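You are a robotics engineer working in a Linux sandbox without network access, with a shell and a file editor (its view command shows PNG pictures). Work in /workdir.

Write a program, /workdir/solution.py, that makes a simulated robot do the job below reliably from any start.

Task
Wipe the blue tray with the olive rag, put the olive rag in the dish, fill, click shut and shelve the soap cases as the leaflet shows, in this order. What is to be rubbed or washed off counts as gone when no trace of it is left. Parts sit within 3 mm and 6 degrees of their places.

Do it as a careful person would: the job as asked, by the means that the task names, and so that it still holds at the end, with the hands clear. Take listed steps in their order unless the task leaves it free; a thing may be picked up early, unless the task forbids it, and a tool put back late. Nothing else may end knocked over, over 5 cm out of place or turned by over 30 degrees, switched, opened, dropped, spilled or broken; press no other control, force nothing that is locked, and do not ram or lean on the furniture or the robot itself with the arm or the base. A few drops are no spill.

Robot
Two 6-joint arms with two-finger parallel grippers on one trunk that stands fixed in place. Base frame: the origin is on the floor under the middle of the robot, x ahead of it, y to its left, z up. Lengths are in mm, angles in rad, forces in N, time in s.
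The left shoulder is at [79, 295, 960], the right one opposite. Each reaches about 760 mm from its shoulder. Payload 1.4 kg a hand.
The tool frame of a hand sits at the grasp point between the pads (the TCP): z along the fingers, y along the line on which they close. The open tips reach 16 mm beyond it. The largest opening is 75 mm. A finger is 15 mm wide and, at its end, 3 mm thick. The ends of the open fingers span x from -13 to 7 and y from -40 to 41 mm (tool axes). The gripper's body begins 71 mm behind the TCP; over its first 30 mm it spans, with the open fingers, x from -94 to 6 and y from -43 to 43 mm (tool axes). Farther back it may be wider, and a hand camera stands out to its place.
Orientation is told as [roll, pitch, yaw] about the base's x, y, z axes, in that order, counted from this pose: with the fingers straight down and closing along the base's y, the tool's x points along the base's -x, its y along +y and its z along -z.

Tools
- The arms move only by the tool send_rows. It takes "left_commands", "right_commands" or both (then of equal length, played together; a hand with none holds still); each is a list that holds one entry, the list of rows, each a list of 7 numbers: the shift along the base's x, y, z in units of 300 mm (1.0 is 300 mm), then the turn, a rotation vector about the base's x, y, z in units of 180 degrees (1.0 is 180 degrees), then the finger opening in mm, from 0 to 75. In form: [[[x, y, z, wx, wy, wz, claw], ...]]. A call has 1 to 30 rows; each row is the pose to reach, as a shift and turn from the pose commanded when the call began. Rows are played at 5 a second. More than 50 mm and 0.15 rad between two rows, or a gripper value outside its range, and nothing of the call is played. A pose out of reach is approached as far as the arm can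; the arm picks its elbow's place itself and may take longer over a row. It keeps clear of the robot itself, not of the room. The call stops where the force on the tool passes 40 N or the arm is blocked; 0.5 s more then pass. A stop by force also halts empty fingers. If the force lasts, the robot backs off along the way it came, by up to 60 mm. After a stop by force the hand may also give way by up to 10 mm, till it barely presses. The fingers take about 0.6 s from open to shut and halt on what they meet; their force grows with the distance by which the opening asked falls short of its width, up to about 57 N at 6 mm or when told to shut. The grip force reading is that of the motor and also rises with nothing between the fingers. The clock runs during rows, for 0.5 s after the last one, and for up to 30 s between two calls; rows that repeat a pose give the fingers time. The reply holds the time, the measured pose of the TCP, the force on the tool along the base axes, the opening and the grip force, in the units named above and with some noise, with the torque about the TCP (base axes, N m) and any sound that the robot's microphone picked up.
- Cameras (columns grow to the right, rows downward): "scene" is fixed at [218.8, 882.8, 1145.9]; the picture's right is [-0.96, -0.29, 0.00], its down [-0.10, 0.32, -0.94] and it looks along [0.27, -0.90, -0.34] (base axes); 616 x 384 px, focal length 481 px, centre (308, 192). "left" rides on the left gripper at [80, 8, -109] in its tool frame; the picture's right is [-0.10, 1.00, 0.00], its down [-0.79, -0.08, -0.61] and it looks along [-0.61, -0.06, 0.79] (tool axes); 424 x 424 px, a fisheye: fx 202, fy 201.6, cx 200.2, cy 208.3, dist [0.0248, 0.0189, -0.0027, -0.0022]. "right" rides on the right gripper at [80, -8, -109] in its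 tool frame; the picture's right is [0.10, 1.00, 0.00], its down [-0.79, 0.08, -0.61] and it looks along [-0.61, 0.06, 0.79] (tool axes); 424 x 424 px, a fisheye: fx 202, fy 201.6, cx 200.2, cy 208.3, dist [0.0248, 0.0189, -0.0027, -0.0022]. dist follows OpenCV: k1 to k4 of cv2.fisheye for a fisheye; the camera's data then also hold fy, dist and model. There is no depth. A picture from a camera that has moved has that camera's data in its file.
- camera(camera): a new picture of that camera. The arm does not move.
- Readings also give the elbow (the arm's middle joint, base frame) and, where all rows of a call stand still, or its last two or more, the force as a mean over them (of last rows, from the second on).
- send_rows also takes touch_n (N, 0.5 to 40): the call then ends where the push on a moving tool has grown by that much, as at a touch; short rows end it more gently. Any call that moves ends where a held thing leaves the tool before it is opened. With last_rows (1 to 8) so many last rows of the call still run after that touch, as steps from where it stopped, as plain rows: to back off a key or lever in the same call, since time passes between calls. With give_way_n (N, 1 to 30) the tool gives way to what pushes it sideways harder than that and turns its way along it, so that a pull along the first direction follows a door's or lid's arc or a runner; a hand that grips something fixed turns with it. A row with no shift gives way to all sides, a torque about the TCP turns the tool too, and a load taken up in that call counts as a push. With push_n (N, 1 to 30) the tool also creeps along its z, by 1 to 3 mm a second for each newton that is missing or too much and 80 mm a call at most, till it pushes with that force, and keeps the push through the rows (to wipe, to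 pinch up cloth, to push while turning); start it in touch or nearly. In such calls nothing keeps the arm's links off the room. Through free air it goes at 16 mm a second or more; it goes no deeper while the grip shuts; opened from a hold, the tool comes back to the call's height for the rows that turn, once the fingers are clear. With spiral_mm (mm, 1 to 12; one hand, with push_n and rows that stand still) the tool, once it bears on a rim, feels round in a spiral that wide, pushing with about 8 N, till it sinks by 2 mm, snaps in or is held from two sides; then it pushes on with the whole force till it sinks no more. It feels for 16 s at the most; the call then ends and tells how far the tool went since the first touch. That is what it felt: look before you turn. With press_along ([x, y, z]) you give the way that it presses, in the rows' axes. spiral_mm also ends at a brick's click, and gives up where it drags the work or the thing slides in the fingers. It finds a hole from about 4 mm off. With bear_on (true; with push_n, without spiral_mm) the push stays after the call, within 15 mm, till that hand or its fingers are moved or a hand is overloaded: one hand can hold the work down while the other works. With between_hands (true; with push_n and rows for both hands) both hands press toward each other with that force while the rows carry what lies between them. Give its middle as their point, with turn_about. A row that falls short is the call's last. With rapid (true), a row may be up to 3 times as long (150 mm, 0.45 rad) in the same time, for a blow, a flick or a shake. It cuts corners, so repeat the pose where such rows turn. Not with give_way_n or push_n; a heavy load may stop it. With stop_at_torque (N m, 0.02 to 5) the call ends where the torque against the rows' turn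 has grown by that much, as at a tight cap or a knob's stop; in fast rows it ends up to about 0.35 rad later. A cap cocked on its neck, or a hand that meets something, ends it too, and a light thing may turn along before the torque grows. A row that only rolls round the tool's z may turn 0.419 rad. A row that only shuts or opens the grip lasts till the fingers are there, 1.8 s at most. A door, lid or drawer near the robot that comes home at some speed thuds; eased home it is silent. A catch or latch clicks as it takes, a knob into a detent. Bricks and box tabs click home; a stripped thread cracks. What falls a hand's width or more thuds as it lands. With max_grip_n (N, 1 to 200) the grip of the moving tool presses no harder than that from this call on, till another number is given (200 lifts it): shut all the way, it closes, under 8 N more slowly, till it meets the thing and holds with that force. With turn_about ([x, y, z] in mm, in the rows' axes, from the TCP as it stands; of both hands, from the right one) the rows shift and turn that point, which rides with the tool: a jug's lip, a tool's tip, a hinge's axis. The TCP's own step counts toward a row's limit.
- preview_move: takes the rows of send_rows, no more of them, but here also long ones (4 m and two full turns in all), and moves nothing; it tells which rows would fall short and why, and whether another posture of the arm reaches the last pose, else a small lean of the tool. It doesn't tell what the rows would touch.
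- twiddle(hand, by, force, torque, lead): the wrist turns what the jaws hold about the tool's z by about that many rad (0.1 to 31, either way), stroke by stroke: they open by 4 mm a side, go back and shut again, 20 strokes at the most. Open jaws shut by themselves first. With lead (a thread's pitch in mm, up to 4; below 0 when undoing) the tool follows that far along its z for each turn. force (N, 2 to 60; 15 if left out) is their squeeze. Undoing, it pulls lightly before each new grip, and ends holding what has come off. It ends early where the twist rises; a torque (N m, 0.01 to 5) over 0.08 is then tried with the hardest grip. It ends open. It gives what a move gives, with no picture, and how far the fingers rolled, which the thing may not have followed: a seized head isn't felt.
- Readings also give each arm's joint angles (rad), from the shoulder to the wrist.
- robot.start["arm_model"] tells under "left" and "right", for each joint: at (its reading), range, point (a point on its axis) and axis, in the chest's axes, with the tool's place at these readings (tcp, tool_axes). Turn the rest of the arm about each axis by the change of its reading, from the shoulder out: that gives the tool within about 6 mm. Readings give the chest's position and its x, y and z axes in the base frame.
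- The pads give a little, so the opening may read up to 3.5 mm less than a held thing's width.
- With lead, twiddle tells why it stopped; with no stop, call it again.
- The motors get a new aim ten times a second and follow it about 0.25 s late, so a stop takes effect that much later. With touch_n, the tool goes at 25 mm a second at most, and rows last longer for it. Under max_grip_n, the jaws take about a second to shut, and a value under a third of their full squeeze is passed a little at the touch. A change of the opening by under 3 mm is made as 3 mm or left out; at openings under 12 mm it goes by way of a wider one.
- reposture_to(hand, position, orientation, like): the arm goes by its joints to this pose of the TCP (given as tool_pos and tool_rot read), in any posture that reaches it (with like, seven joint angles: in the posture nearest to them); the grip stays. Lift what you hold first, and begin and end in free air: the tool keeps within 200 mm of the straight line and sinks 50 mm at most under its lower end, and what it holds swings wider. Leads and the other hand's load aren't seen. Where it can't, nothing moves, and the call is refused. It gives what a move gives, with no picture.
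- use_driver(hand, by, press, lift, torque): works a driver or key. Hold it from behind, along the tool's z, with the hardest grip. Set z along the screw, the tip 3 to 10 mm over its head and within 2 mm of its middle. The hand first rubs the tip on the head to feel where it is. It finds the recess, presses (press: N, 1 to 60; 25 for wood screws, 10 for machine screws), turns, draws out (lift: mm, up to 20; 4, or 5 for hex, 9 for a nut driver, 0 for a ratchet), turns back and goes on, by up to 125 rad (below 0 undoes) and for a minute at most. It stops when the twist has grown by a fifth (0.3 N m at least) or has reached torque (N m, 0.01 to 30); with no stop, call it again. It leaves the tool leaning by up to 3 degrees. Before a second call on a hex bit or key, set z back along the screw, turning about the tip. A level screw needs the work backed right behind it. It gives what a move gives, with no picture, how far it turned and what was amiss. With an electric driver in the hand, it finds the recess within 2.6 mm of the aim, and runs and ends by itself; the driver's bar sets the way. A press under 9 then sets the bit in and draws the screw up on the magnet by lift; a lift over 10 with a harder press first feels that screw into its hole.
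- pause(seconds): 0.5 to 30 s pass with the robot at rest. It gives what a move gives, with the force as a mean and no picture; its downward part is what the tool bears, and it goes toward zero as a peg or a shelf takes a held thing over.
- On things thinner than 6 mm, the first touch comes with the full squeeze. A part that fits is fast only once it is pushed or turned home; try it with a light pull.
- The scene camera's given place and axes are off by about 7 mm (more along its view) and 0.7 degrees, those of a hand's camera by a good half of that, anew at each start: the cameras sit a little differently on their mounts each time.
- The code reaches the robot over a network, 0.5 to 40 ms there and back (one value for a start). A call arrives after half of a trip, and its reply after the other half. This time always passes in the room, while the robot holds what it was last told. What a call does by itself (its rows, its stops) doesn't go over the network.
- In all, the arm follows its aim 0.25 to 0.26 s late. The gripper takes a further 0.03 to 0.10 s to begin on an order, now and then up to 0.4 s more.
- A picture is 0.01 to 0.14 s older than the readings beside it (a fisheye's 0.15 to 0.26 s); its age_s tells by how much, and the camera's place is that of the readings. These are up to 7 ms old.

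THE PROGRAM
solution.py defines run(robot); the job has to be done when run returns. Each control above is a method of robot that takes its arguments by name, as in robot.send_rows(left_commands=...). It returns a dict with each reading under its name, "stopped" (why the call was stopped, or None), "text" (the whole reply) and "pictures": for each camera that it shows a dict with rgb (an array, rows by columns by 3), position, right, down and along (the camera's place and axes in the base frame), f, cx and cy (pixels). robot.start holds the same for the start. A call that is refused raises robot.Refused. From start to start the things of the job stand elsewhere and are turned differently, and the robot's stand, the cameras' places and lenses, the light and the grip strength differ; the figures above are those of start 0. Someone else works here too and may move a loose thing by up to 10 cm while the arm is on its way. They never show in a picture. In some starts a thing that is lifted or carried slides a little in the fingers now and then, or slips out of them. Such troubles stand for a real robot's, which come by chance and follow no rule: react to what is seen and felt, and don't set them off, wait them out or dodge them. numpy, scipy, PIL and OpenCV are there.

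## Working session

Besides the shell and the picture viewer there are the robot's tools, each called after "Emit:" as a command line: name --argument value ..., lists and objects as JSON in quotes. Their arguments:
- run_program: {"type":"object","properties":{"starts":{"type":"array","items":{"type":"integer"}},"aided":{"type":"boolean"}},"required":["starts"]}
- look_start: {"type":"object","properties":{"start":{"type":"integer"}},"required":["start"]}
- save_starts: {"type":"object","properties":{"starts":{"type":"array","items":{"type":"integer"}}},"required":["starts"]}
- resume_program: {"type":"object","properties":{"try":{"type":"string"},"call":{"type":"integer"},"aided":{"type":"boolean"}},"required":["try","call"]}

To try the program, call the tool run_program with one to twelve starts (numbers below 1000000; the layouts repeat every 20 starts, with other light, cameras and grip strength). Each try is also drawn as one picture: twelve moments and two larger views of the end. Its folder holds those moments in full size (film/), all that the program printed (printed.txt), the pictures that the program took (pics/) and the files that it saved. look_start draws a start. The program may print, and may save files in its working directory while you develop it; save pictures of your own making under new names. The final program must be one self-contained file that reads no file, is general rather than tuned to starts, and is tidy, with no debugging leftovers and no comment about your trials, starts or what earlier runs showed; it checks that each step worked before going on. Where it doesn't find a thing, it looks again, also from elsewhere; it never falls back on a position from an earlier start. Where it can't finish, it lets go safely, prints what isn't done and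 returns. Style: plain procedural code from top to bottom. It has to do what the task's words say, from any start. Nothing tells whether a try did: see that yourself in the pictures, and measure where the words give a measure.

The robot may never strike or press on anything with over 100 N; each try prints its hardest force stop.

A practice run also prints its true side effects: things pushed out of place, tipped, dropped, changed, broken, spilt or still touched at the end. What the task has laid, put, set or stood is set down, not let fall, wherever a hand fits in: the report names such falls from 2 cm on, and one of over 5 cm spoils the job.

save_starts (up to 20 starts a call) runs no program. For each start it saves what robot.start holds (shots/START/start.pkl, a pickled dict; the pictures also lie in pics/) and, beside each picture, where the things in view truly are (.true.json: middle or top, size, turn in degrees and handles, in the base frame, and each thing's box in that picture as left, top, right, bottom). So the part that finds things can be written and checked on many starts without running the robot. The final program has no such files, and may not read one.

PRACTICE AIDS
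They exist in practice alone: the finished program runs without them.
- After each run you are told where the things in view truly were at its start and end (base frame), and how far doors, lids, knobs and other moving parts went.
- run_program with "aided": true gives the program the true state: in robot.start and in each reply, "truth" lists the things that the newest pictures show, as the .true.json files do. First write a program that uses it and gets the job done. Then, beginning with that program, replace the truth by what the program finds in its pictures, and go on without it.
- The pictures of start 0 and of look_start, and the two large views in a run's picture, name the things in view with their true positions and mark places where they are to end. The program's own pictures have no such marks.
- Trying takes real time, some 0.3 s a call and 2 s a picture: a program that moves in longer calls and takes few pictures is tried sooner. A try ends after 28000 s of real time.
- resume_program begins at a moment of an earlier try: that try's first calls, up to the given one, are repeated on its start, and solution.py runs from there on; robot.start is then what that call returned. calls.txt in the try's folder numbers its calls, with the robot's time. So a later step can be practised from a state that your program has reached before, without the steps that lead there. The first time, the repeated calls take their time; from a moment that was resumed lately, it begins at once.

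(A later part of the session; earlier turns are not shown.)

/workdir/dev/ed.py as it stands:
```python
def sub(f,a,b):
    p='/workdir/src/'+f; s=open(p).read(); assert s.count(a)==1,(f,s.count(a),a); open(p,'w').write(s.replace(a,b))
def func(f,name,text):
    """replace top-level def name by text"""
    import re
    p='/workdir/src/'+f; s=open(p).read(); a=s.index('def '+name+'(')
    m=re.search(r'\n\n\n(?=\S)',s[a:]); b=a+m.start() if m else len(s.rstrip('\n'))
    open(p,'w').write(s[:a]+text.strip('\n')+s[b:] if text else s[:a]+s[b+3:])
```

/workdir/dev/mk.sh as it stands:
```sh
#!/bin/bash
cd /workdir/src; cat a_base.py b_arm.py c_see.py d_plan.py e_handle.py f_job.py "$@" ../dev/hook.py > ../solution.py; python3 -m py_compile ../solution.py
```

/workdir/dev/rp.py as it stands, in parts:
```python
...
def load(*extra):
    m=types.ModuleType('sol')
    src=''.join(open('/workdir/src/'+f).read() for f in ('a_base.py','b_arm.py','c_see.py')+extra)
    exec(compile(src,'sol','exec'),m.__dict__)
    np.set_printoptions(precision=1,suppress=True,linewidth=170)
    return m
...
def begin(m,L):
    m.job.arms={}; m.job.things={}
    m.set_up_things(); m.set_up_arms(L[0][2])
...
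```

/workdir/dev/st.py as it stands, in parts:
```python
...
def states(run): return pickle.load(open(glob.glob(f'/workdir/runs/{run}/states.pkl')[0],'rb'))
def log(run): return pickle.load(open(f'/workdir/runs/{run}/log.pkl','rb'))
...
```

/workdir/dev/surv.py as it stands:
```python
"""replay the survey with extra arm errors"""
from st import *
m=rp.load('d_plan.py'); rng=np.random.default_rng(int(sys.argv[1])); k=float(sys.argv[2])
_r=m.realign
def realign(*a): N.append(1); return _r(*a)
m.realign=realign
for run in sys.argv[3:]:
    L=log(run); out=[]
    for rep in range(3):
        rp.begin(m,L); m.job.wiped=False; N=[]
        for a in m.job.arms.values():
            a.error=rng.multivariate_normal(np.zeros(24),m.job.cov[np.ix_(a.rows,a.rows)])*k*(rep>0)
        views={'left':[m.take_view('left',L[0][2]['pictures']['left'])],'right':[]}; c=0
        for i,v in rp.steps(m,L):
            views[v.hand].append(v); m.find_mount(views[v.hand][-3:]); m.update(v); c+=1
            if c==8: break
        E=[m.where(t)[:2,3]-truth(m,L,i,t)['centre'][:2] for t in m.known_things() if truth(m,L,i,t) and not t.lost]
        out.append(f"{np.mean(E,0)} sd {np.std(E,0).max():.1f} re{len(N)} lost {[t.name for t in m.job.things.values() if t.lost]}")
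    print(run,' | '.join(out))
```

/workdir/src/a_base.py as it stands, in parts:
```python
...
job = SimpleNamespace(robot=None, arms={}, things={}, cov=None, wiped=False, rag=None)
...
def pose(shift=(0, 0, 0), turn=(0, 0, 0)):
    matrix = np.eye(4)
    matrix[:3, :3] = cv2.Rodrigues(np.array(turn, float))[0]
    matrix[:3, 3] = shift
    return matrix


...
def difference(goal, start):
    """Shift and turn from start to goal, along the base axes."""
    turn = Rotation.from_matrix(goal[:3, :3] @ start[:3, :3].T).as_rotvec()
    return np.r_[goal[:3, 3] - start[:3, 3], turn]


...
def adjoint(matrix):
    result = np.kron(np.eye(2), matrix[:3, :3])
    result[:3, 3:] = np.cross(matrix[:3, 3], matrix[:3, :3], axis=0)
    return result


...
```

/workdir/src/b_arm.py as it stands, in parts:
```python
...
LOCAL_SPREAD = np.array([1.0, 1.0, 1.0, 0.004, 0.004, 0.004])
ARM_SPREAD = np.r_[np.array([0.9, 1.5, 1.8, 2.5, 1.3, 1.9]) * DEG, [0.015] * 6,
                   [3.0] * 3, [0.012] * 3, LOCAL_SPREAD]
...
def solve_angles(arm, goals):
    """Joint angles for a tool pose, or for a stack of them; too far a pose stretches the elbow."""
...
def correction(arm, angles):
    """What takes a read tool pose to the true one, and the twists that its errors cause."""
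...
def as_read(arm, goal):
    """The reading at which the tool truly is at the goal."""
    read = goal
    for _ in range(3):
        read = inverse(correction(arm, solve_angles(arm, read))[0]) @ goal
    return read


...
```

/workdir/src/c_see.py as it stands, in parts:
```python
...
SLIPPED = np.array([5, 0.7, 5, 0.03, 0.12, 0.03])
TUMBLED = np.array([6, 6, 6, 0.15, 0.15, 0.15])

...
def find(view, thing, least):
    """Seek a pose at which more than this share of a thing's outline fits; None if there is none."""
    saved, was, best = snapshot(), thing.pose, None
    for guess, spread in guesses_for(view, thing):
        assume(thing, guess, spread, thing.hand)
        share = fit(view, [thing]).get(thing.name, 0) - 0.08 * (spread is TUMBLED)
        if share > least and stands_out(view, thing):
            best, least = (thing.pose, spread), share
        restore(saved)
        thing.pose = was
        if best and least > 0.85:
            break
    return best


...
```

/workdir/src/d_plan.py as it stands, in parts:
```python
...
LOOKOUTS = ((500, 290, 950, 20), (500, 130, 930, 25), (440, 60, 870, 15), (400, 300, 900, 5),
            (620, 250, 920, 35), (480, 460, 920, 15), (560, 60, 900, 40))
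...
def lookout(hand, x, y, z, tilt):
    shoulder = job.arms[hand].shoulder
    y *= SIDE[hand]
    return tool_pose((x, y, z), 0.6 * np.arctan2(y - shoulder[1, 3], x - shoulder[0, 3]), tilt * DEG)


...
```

```bash
cd /workdir/dev; cat > /tmp/a.py <<'E'
import sys; sys.path.insert(0,'/workdir/dev')
from st import *
m=rp.load('d_plan.py')
for run in [f'016_start{i}' for i in (2,3,4,6,8,9,10)]+['014_start0','014_start1','013_start5']:
    s=states(run)[-1]; arms=pickle.loads(s[6])[0]; m.job.arms={k:SimpleNamespace(**v) for k,v in arms.items()}; o=[]
    for h,a in m.job.arms.items():
        g=m.lookout(h,*m.LOOKOUTS[0]); r=m.as_read(a,g); d=m.difference(g,r); o.append(f"{d[:3]} {np.degrees(d[3:])} chi {np.sum((a.error/m.ARM_SPREAD)**2):.0f} mnt {a.mount[:3,3]}")
    print(run[4:],' | '.join(o))
L=log('016_start7'); rp.begin(m,L); a=m.job.arms['left']; g=m.lookout('left',*m.LOOKOUTS[0]); J=m.adjoint(m.pose(-g[:3,3]))@m.correction(a,m.solve_angles(a,g))[1]
print(np.sqrt(np.diag(J@m.job.cov[:24,:24]@J.T))*[1,1,1,57,57,57])
E
python3 /tmp/a.py; sed -e 's/^            if c==8: break/            print(i,v.hand,len(N),{k[:3]+k[-1]:round(float(x),1) for k,x in v.shares.items()},m.difference(m.tool_now(v.hand),m.job.arms[v.hand].read)*[1,1,1,57,57,57])\n            if c==8: break/' -e 's/range(3)/range(2)/' surv.py > /tmp/surv2.py; PYTHONPATH=. python3 /tmp/surv2.py 0 1.5 016_start7 | tr -d "'" | cut -c1-220
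```

```text
start2 [ 1.2 -2.  -0.1] [ 0.4 -1.6 -2.1] chi 9 mnt [ 0.9 -1.9  0. ] | [-0.3 -1.1 -4.1] [ 1.2  1.1 -1.9] chi 15 mnt [0.9 0.5 3.8]
start3 [14.4  0.3 -9.4] [-1.   5.9 -2.1] chi 114 mnt [-1.7  1.1 -1.3] | [15.6 -5.9  2.7] [ 0.4 -0.6  1.3] chi 21 mnt [  4.    3.2 -11.7]
start4 [-2.3  0.9  1.3] [ 0.7 -4.6  0.4] chi 38 mnt [ 2.6  0.4 -5.7] | [-4.5  0.7 -4.4] [0.2 1.6 2.7] chi 18 mnt [ 4.7 -3.1  0.8]
start6 [ 6.1 -6.8 -4.6] [-0.2  2.2 -2.3] chi 35 mnt [ 2.9 -0.8  2.2] | [ 4.9 -4.1  0.1] [ 0.2 -0.9 -1. ] chi 12 mnt [0.6 5.5 3.3]
start8 [ 1.7  4.8 -2. ] [-2.4  0.9 -2.7] chi 24 mnt [-1.4  1.3 -7.1] | [ 4.2  1.6 -2.9] [-0.1  2.3  0.3] chi 28 mnt [4.2 0.3 0.7]
start9 [ 1.8 -4.6  1.1] [ 0.2 -1.8 -0.6] chi 7 mnt [-3.6 -3.2  5.5] | [-4.4 -2.3 -3.8] [-0.5  1.4  0.4] chi 9 mnt [0.6 0.4 2.4]
start10 [-0.6 -0.3 -0.1] [-0.2  0.1 -0.8] chi 4 mnt [-5.2 -1.8 -0.9] | [-2.3  1.3 -4.5] [-3.3  3.3  1.6] chi 25 mnt [-4.2  3.3  0.3]
start0 [-2.  -0.1  1.5] [-2.2 -2.5  1.5] chi 17 mnt [ 4.  -2.6  0.9] | [-0.2  1.7 -1.1] [-3.5  0.2  4.9] chi 22 mnt [ 2.7  0.9 -1.1]
start1 [ 1.3 -0.5 -3.5] [0.6 0.9 1. ] chi 12 mnt [ 0.7 -1.8  5.8] | [ 4.6 -0.5  2.4] [-1.5 -3.2  2.3] chi 12 mnt [ 4.  -3.  -3.9]
start5 [-5.7  2.1 -3.9] [-3.7  1.8  2.5] chi 21 mnt [-0.3  0.3  8.5] | [-7.   2.7 -6.9] [-0.7  3.3 -0.5] chi 17 mnt [-3.9 -0.6 -8. ]
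[5.7 5.3 5.6 1.5 1.5 2. ]Traceback (most recent call last):
  File "/tmp/surv2.py", line 2, in <module>
    from st import *
  File "/workdir/dev/st.py", line 3, in <module>
    import rp, numpy as np
  File "/workdir/dev/rp.py", line 3, in <module>
    from sheet import sheet
  File "/workdir/dev/sheet.py", line 1, in <module>
    import sys,cv2,numpy as np
ModuleNotFoundError: No module named 'cv2'
```

```bash
cd /workdir/dev; cat > /tmp/a.py <<'E'
import sys; sys.path.insert(0,'/workdir/dev')
from st import *
m=rp.load('d_plan.py'); E=[]
for run in [f'016_start{i}' for i in (2,3,4,6,8,9)]+['014_start0','014_start1','013_start5']:
    s=states(run)[-1]; arms=pickle.loads(s[6])[0]
    E+=[a['error']/m.ARM_SPREAD for a in arms.values()]
E=np.array(E); print(E[2]); print(E[4]); print(np.sqrt((np.delete(E,2,0)**2).mean(0)))
E
python3 /tmp/a.py; cp /tmp/surv2.py surv2.py; python3 surv2.py 0 1.5 016_start7 | tr -d "'" | cut -c1-200;  python3 surv2.py 0 1.5 016_start3 | tr -d "'" | cut -c1-200 | head -9
```

```text
[-1.   1.8 -1.4  2.3 -1.7 -1.3 -1.2 -1.7 -0.1 -0.2 -0.8 -1.1  9.4 -1.4 -0.1 -0.2 -1.2  0.8 -0.   0.1 -0.  -0.1  0.1  0.2]
[ 0.  -1.9  2.7 -2.5  0.7  0.   0.4  0.5 -1.6 -1.1  1.7 -0.1 -3.6 -0.6  0.1 -0.1 -0.  -0.  -0.2 -0.5  0.   0.1 -0.2  0.1]
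[0.4 0.6 0.8 0.9 1.2 1.1 0.4 0.5 0.8 0.6 0.8 0.4 2.5 1.2 0.8 0.3 1.4 0.3 0.3 0.6 0.7 0.2 0.4 0.3]
4 left 0 {grey: 1.0, piny: 1.0} [ 2.7 -3.2 -4.8  1.5  1.4  0.9]
7 left 0 {shef: 1.0, grey: 1.0, piny: 1.0, dish: 1.0} [ 5.2  1.  -6.2  3.7  2.4  0.1]
10 left 0 {shef: 1.0, grey: 1.0, piny: 1.0, bluy: 1.0, lid1: 1.0, dish: 1.0, whip: 0.8} [ 6.6  5.1 -4.5  4.6  1.6  0.3]
13 left 0 {grey: 1.0, piny: 1.0, dish: 1.0, bluy: 1.0} [ 4.  -3.3 -0.7  2.5  3.7 -0.5]
18 right 1 {shef: 1.0, lid1: 1.0, whip: 0.8, yelp: 1.0, bluy: 1.0, purp: 1.0, piny: 1.0} [-14.4  -7.   -8.8   0.8   7.1  -0.5]
21 right 1 {shef: 1.0, lid1: 1.0, bluy: 1.0, whip: 1.0, piny: 1.0, purp: 1.0, grey: 0.8} [ -5.7 -19.7 -13.5  -2.3   7.2  -0.3]
24 right 1 {shef: 1.0, lid1: 1.0, bluy: 1.0, whip: 1.0, piny: 1.0, grey: 1.0, purp: 1.0} [ -0.2 -26.2 -11.6  -3.6   6.7  -0.6]
27 right 1 {lid3: 1.0, lid2: 1.0, lid1: 1.0, whip: 1.0, yelp: 1.0, bluy: 1.0, purp: 1.0, piny: 1.0} [-10.4  -3.2  -3.9   1.1   7.1  -0.7]
4 left 0 {grey: 0.9, piny: 0.9} [  3.  -11.9 -10.3   0.2  -0.4  -0.5]
7 left 0 {shef: 1.0, grey: 1.0, piny: 1.0, dish: 1.0} [  3.7 -10.3  -7.6   3.2   2.   -1.2]
10 left 0 {shef: 1.0, grey: 1.0, piny: 1.0, bluy: 1.0, lid1: 1.0, dish: 1.0, whip: 0.8} [ 3.9 -5.2 -4.8  4.5  1.5 -1.1]
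13 left 0 {grey: 1.0, piny: 1.0, dish: 1.0, bluy: 1.0} [  8.4 -12.8  -1.2   2.5   3.6  -2.1]
18 right 0 {lid1: 0.9, whip: 1.0, yelp: 1.0, purp: 0.7} [ -1.7 -21.1  -7.    3.    0.6  -8.1]
21 right 1 {lid1: 1.0, bluy: 0.8, whip: 0.9} [ 19.1 -29.8  -3.   -0.2  -0.7  -7.2]
24 right 2 {lid1: 0.7, bluy: 0.6, whip: 0.7, dish: 0.4} [ 38.5 -29.7  -2.8   0.7  -2.2  -8.5]
27 right 3 {lid2: 1.0, lid1: 0.9, lid3: 0.1, whip: 0.7, bluy: 1.0} [  6.1 -35.4  -5.6   1.    3.   -9.2]
016_start7 [-5.2 -5.4] sd 3.8 re1 lost [] | [ 37.1 -42.9] sd 19.0 re3 lost [shelf, pink tray, green tray, purple soap]
4 left 0 {shef: 0.8, grey: 1.0, piny: 1.0, dish: 0.7, whip: 0.7} [ 7.3 -3.7 -3.8  0.3  2.3 -0.1]
7 left 1 {shef: 1.0, piny: 1.0, grey: 1.0, lid1: 1.0, lid2: 0.7, dish: 0.9, yelp: 1.0} [ 22.1  15.1 -10.5   1.4   5.3  -1.7]
10 left 1 {shef: 1.0, bluy: 1.0, piny: 1.0, lid1: 1.0, grey: 1.0, lid2: 0.9, yelp: 1.0} [24.3 19.3 -7.4  2.3  5.3 -1.3]
13 left 1 {grey: 1.0, piny: 1.0, bluy: 1.0, lid1: 1.0} [16.3  3.1 -2.3 -1.7  5.4 -1.1]
18 right 1 {lid1: 0.4, lid2: 1.0, yelp: 1.0, whip: 1.0, purp: 1.0} [13.3  3.4  4.2  0.3 -2.  -0.4]
21 right 1 {lid2: 1.0, lid1: 1.0, lid3: 1.0, yelp: 1.0, bluy: 1.0, purp: 1.0, whip: 1.0, piny: 1.0} [16.2  1.8  2.2  0.8 -0.7  0. ]
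24 right 1 {shef: 1.0, lid2: 1.0, lid3: 1.0, bluy: 1.0, lid1: 1.0, yelp: 1.0, piny: 1.0, whip: 1.0, grey: 0.9} [17.6  1.8  0.8  0.7 -0.4 -0.1]
27 right 1 {lid1: 1.0, lid2: 1.0, yelp: 1.0, lid3: 0.8, bluy: 1.0, whip: 0.9} [17.2  3.1  2.5  0.8 -1.  -0.2]
4 left 0 {shef: 0.7, grey: 1.0, piny: 1.0, dish: 0.7, whip: 0.5} [ 6.  -8.1 -4.8 -0.1  1.4 -0. ]
```

```bash
cd /workdir/dev; python3 - <<'E'
from ed import *
sub('b_arm.py','[0.9, 1.5, 1.8, 2.5, 1.3, 1.9]','[0.9, 2.4, 3.4, 4.2, 1.8, 2.4]')
sub('c_see.py','''            best, least = (thing.pose, spread), share
''','''            best, least = (thing.pose, spread if thing.hand else spread + ANYWHERE), share
''')
sub('c_see.py','''TUMBLED = np''','''ANYWHERE = np.array([80, 80, 0, 0, 0, 0.2])
TUMBLED = np''')
E
sed -i 's/range(3)/range(4)/' surv.py; (python3 surv.py 0 0.8 016_start{2,3,4,6} & python3 surv.py 0 0.8 016_start{7,8,9,10}; wait) | sed 's/lost \[\]//g'
```

```text
016_start2 [-0.8 -1.6] sd 1.3 re0  | [-3.2 -4.4] sd 1.4 re0  | [-0.1 -2.9] sd 1.3 re0  | [-2.8 -5.9] sd 1.5 re0 
016_start3 [-5.5  1.8] sd 3.5 re0 lost ['dish'] | [-6.8 -1.2] sd 2.9 re2 lost ['dish'] | [-32.2  23.4] sd 65.0 re1 lost ['dish'] | [-2.5  2.2] sd 3.8 re0 lost ['dish']
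016_start4 [ 2.4 -2.6] sd 1.8 re0  | [1.3 0.7] sd 1.1 re0  | [-0.8 -1.6] sd 1.3 re0  | [ 4.  -1.6] sd 2.2 re0 
016_start6 [ 0.1 -2. ] sd 1.1 re0  | [ 1.4 -0.3] sd 0.9 re1  | [-1.  -6.7] sd 1.4 re1  | [ 1.8 -1.5] sd 1.0 re1 
016_start7 [-20.4  -3.2] sd 3.0 re1  | [4.7 0.9] sd 7.1 re1  | [12.2 -4.7] sd 14.8 re2  | [-4.7 -6.2] sd 5.7 re1 
016_start8 [-4.8 -3.3] sd 1.5 re0  | [-6.7 -4.9] sd 1.7 re0  | [-4.9 -4.7] sd 1.1 re1  | [-2.  -3.2] sd 1.4 re0 
016_start9 [-0.8 -1.9] sd 1.3 re0  | [-3.5 -0.3] sd 1.1 re0  | [-3.  -2.6] sd 1.3 re0  | [-1.3 -0.7] sd 1.5 re0 
016_start10 [-5.5 -5.3] sd 1.4 re0  | [-5.9 -7.6] sd 1.9 re0  | [ -8.  -11.5] sd 2.7 re1  | [-6.9 -7.2] sd 2.6 re1 
```

```bash
cd /workdir; wc -l src/*.py; cat src/a_base.py src/b_arm.py
```

```text
  105 src/a_base.py
  239 src/b_arm.py
  554 src/c_see.py
  273 src/d_plan.py
  190 src/e_handle.py
  332 src/f_job.py
    7 src/x_dirt.py
 1700 total
"""Wipe the blue tray, put the rag in the dish, then fill, click shut and shelve the soap cases.

Poses are 4 x 4 matrices (mm, base frame). A thing's frame lies in the middle of its
underside, with x along its length. One Kalman filter, fed with the outlines that the hand
cameras see, keeps the poses of all things and the errors of both arms' readings.
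"""
from types import SimpleNamespace

import cv2
import numpy as np
from scipy.spatial.transform import Rotation

TABLE = 740.0
SIDE = {"left": 1, "right": -1}
DEG = np.pi / 180

job = SimpleNamespace(robot=None, arms={}, things={}, cov=None, wiped=False, rag=None)


class Trouble(Exception):
    """A step that could not be done."""


# ---------------------------------------------------------------- geometry

def pose(shift=(0, 0, 0), turn=(0, 0, 0)):
    matrix = np.eye(4)
    matrix[:3, :3] = cv2.Rodrigues(np.array(turn, float))[0]
    matrix[:3, 3] = shift
    return matrix


def from_twist(twist):
    return pose(twist[:3], twist[3:])


def inverse(matrix):
    return np.linalg.inv(matrix)


def difference(goal, start):
    """Shift and turn from start to goal, along the base axes."""
    turn = Rotation.from_matrix(goal[:3, :3] @ start[:3, :3].T).as_rotvec()
    return np.r_[goal[:3, 3] - start[:3, 3], turn]


def displaced(start, change):
    """The pose that differs from start by this shift and turn along the base axes."""
    result = pose(turn=change[3:]) @ start
    result[:3, 3] = start[:3, 3] + change[:3]
    return result


def adjoint(matrix):
    result = np.kron(np.eye(2), matrix[:3, :3])
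    result[:3, 3:] = np.cross(matrix[:3, 3], matrix[:3, :3], axis=0)
    return result


def carry(matrix, points):
    return np.asarray(points, float) @ matrix[:3, :3].T + matrix[:3, 3]


def raised(matrix, height):
    return pose((0, 0, height)) @ matrix


def flat(x, y, yaw, z=TABLE):
    return pose((x, y, z), (0, 0, yaw))


def yaw_of(matrix):
    return np.arctan2(matrix[1, 0], matrix[0, 0])


def tilt_of(matrix):
    return np.arccos(np.clip(matrix[2, 2], -1, 1))


def half_turn(angle):
    """The angle, modulo half a turn, that is nearest to zero."""
    return (angle + np.pi / 2) % np.pi - np.pi / 2


def turned_toward(place, yaw):
    """Of the two ways round in which a thing fills a place, the one nearer to this heading."""
    return place if np.cos(yaw_of(place) - yaw) > 0 else place @ pose(turn=(0, 0, np.pi))


def heading_of(tool):
    return np.arctan2(-tool[0, 1], tool[1, 1])


def between(start, goal, share):
    """A tool pose on the way from start to goal; the hand never turns round by its back."""
    swing = np.r_[0, 0, 0, 0, 0, heading_of(goal) - heading_of(start)]
    rest = difference(displaced(goal, -swing), start)
    return displaced(displaced(start, share * rest), share * swing)


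def tool_pose(position, heading, tilt=0.0):
    """Fingers down, then tilted so that they point forward along the heading."""
    return pose(position, (0, 0, heading)) @ pose(turn=(0, np.pi - tilt, 0))


# ---------------------------------------------------------------- arms

JOINTS = [0, 1, 3, 4, 5, 6]
MID_ANGLES = np.array([0.3, 0.8, 1.2, 0.8, 1.57, 0.0])
# Errors of an arm's readings: joint zeros, joint scales, its seat, and a local remainder.
LOCAL_SPREAD = np.array([1.0, 1.0, 1.0, 0.004, 0.004, 0.004])
ARM_SPREAD = np.r_[np.array([0.9, 2.4, 3.4, 4.2, 1.8, 2.4]) * DEG, [0.015] * 6,
                   [3.0] * 3, [0.012] * 3, LOCAL_SPREAD]
JOINT_DRAG = np.array([0.0035, 0.010, 0.008, 0.006, 0.0065, 0.005])
JOINT_STIFFNESS = 1000 * np.array([80, 80, 80, 10, 10, 10])
# The wrist's place in the tool frame, and the links in the arm's plane as up + forward * 1j.
WRIST = np.array([-44.0, 0, -166.3, 1])
SHOULDER_LINK, UPPER_ARM, FOREARM, WRIST_LINK = 40.9 + 20j, 264.0, 245.0 - 60j, 74.0
TURN_ARM = np.array([1, 1, 1, 200, 200, 200])


def chain(arm, angles):
    """Tool pose at these joint angles, and each joint's twist about the base origin."""
    link, twists = arm.chest, []
    for point, axis, angle in zip(arm.points, arm.axes, angles - arm.rest):
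        direction = link[:3, :3] @ axis
        twists.append(np.r_[np.cross(carry(link, point), direction), direction])
        step = pose(turn=axis * angle)
        step[:3, 3] = point - step[:3, :3] @ point
        link = link @ step
    return link @ arm.tool, np.array(twists).T


def jacobian(arm, angles):
    tool, twists = chain(arm, angles)
    return tool, adjoint(pose(-tool[:3, 3])) @ twists


def solve_angles(arm, goals):
    """Joint angles for a tool pose, or for a stack of them; too far a pose stretches the elbow."""
    goals = inverse(arm.shoulder) @ goals
    wrist = goals[..., :3, :] @ WRIST
    heading = np.arctan2(wrist[..., 1], wrist[..., 0])
    level = (goals[..., 0, :3] + 1j * goals[..., 1, :3]) * np.exp(-1j * heading[..., None])
    pitch = np.arctan2(level[..., 2].real, goals[..., 2, 2]) % (2 * np.pi)
    sway = -np.arcsin(np.clip(level[..., 2].imag, -1, 1))
    roll = np.arctan2(level[..., 0].imag, level[..., 1].imag)
    link = (wrist[..., 2] + 1j * np.hypot(wrist[..., 0], wrist[..., 1])
            - SHOULDER_LINK - WRIST_LINK * np.exp(1j * pitch))
    bend = np.arccos(np.clip((abs(link) ** 2 - UPPER_ARM ** 2 - abs(FOREARM) ** 2)
                             / (2 * UPPER_ARM * abs(FOREARM)), -1, 1))
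    lift = np.angle(link / (UPPER_ARM + abs(FOREARM) * np.exp(1j * bend)))
    elbow = bend - np.angle(FOREARM)
    return np.stack([-arm.side * heading, lift, elbow, pitch - lift - elbow,
                     np.pi / 2 - arm.side * sway, -arm.side * roll], axis=-1)


def leeway(hand, goals):
    """How far (rad) the arm stays from being stretched out or at a joint's end at these poses."""
    arm = job.arms[hand]
    angles = solve_angles(arm, goals)
    ends = np.minimum(angles - arm.limits[0], arm.limits[1] - angles).min(axis=-1)
    return np.minimum(ends - 0.1, (angles[..., 2] - 0.55) / 2)


def correction(arm, angles):
    """What takes a read tool pose to the true one, and the twists that its errors cause."""
    error, offset = arm.error, angles - MID_ANGLES
    bent, twists = chain(arm, angles + error[:6] + error[6:12] * offset)
    seat = arm.shoulder @ from_twist(error[12:18]) @ inverse(arm.shoulder)
    fix = seat @ bent @ from_twist(error[18:]) @ inverse(chain(arm, angles)[0])
    return fix, np.hstack([twists, twists * offset, adjoint(arm.shoulder), adjoint(bent)])


def tool_now(hand):
    arm = job.arms[hand]
    return correction(arm, arm.angles)[0] @ arm.read


def as_read(arm, goal):
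    """The reading at which the tool truly is at the goal."""
    read = goal
    for _ in range(3):
        read = inverse(correction(arm, solve_angles(arm, read))[0]) @ goal
    return read


def take_readings(reply):
    for hand, arm in job.arms.items():
        read = pose(reply[hand + "_tool_pos"]) @ pose(turn=(0, np.pi, 0))
        read[:3, :3] = Rotation.from_euler("xyz", reply[hand + "_tool_rot"]).as_matrix() @ read[:3, :3]
        if arm.read is not None:
            fade_local_error(arm, np.linalg.norm(difference(read, arm.read) * TURN_ARM))
        arm.read = read
        arm.angles = np.array(reply[hand + "_joint angles"])[JOINTS]
        arm.gap = reply[hand + "_finger_gap"]
        arm.force = np.array(reply[hand + "_contact_force"])
    return reply


def fade_local_error(arm, travel):
    """The local remainder of an arm's error is forgotten as the arm moves on."""
    keep, rows = np.exp(-travel / 300), arm.rows[18:]
    arm.error[18:] *= keep
    job.cov[rows] *= keep
    job.cov[:, rows] *= keep
    job.cov[rows, rows] += (1 - keep ** 2) * LOCAL_SPREAD ** 2


def set_up_arms(start):
    chest = pose(start["chest position"])
    chest[:3, :3] = np.array(start["chest axes"]).T
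    for number, hand in enumerate(SIDE):
        model = start["arm_model"][hand]
        tool = pose(model["tcp"])
        tool[:3, :3] = Rotation.from_matrix(np.array(model["tool_axes"]).T).as_matrix()
        axes, points = np.array(model["axis"])[JOINTS], np.array(model["point"])[JOINTS]
        job.arms[hand] = SimpleNamespace(
            chest=chest, tool=tool, points=points, axes=axes / np.linalg.norm(axes, axis=1)[:, None],
            rest=np.array(model["at"])[JOINTS], limits=np.array(model["range"])[JOINTS].T,
            shoulder=chest @ pose(points[0]), side=SIDE[hand], error=np.zeros(24), rows=24 * number + np.arange(24),
            read=None, mount=np.eye(4), gain=None, heard="")
    take_readings(start)
    for arm in job.arms.values():
        arm.command, arm.opening = arm.read, min(arm.gap, 75.0)
        at_work = correction(arm, MID_ANGLES)[1]
        tip = (adjoint(pose(-chain(arm, MID_ANGLES)[0][:3, 3])) @ at_work)[:3]
        information = np.diag(ARM_SPREAD ** -2.0) + tip.T @ tip / 6 ** 2
        job.cov[np.ix_(arm.rows, arm.rows)] = np.linalg.inv(information)


def take_up_slack(hand):
    """Command the pose at which the arm is read, so that its command is known again."""
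    arm = job.arms[hand]
    turn = Rotation.from_matrix((arm.read @ pose(turn=(0, np.pi, 0)))[:3, :3]).as_euler("xyz")
    arm.command = arm.read
    try:
        take_readings(job.robot.reposture_to(hand=hand, position=arm.read[:3, 3].tolist(),
                                             orientation=turn.tolist(), like=np.insert(arm.angles, 2, 0).tolist()))
    except job.robot.Refused:
        pass


def play(hand, commands, opening=None, **options):
    """Send commanded poses as rows, in as many calls as it takes; tells whether all were played."""
    arm = job.arms[hand]
    if opening is not None:
        arm.opening = float(np.clip(opening, 0, 75))
    poses, last = [], arm.command
    for command in commands:
        change = difference(command, last)
        count = int(max(np.linalg.norm(change[:3]) / 48, np.linalg.norm(change[3:]) / 0.14)) + 1
        poses += [displaced(last, change * (step + 1) / count) for step in range(count)]
        last = command
    for first in range(0, len(poses), 20):
        batch = poses[first:first + 20]
        rows = [[*(difference(command, arm.command) / ([300] * 3 + [np.pi] * 3)).tolist(), arm.opening]
                for command in batch]
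        reply = take_readings(job.robot.send_rows(**{hand + "_commands": [rows]}, **options))
        arm.command = batch[-1]
        arm.heard = reply["text"].partition("heard:")[2].partition("\n")[0]
        if reply["stopped"] or "out of reach" in reply["text"]:
            take_up_slack(hand)
        if reply["stopped"]:
            return False
    return True


def move(hand, goal, opening=None, step=35.0):
    """Go straight to a true tool pose, leading each joint by the drag of its friction."""
    arm = job.arms[hand]
    goal = as_read(arm, goal)
    change = difference(goal, arm.read)
    count = int(max(np.linalg.norm(change[:3]), 300 * np.linalg.norm(change[3:])) / step) + 2
    commands, angles = [], solve_angles(arm, arm.read)
    for share in np.sin(np.linspace(0, np.pi / 2, count + 1)[1:]) ** 1.5:
        read = between(arm.read, goal, share)
        before, angles = angles, solve_angles(arm, read)
        lead = JOINT_DRAG * np.tanh((angles - before) * count / 0.006)
        commands.append(displaced(read, jacobian(arm, angles)[1] @ lead))
    return play(hand, commands + commands[-1:], opening)


def settle(hand, goal, tolerance=0.8, upright=1.5, tries=8):
    """Work the joints through their friction till the tool is at a true pose."""
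    arm = job.arms[hand]
    read = as_read(arm, goal)
    weights = np.array([1, 1, tolerance / upright, 45, 45, 45]) / tolerance
    boost = np.zeros(6)
    for _ in range(tries):
        miss = difference(read, arm.read) * weights
        if np.linalg.norm(miss) < 1.3:
            return True
        slopes = jacobian(arm, arm.angles)[1]
        wanted = fewest_joints(slopes * weights[:, None], miss)
        boost = np.where(boost * wanted > 0, boost, 0)
        before = arm.read
        command = displaced(before, slopes @ (wanted + JOINT_DRAG * np.sign(wanted) + boost))
        play(hand, [command] * 2)
        moved = np.linalg.lstsq(slopes * TURN_ARM[:, None], difference(arm.read, before) * TURN_ARM)[0]
        boost += np.sign(wanted) * 0.3 * JOINT_DRAG * (moved * np.sign(wanted) < 0.4 * np.abs(wanted))
    return np.linalg.norm(difference(read, arm.read) * weights) < 1.3


def fewest_joints(slopes, miss):
    """Joint steps that make up for a miss; joints whose slip would do more harm stay put."""
    slip = (np.linalg.norm(slopes, axis=0) * 0.2 * JOINT_DRAG) ** 2
    best = (np.inf, None)
    for pattern in range(1, 64):
        used = (pattern >> np.arange(6)) & 1 > 0
        steps = np.zeros(6)
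        steps[used] = np.linalg.lstsq(slopes[:, used], miss)[0]
        cost = np.sum((slopes @ steps - miss) ** 2) + slip[used].sum() + np.sum((steps / 0.04) ** 2)
        if cost < best[0]:
            best = (cost, steps)
    return best[1]


def pushing(arm, read, point, newtons):
    """The command at which the soft joints, held at this reading, push a point of the tool straight down."""
    angles, force = solve_angles(arm, read), np.array([0, 0, -newtons])
    tool, twists = chain(arm, angles)
    give = twists.T @ np.r_[force, np.cross(carry(tool, point), force)] / JOINT_STIFFNESS
    return read @ inverse(tool) @ chain(arm, angles + give)[0]


def come_to_rest(hand):
    """Wait till the arm stands still, since a picture is older than the readings beside it."""
    arm = job.arms[hand]
    for _ in range(3):
        before = arm.read
        take_readings(job.robot.pause(seconds=0.5))
        if np.linalg.norm(difference(arm.read, before) * TURN_ARM) < 0.6:
            return


def set_fingers(hand, opening, **options):
    """Work the fingers with the arm slack, so that their jolt doesn't shift it."""
    arm = job.arms[hand]
    play(hand, [arm.read] * 2)
    play(hand, [arm.command] * 2, opening, **options)
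    return arm.gap
```

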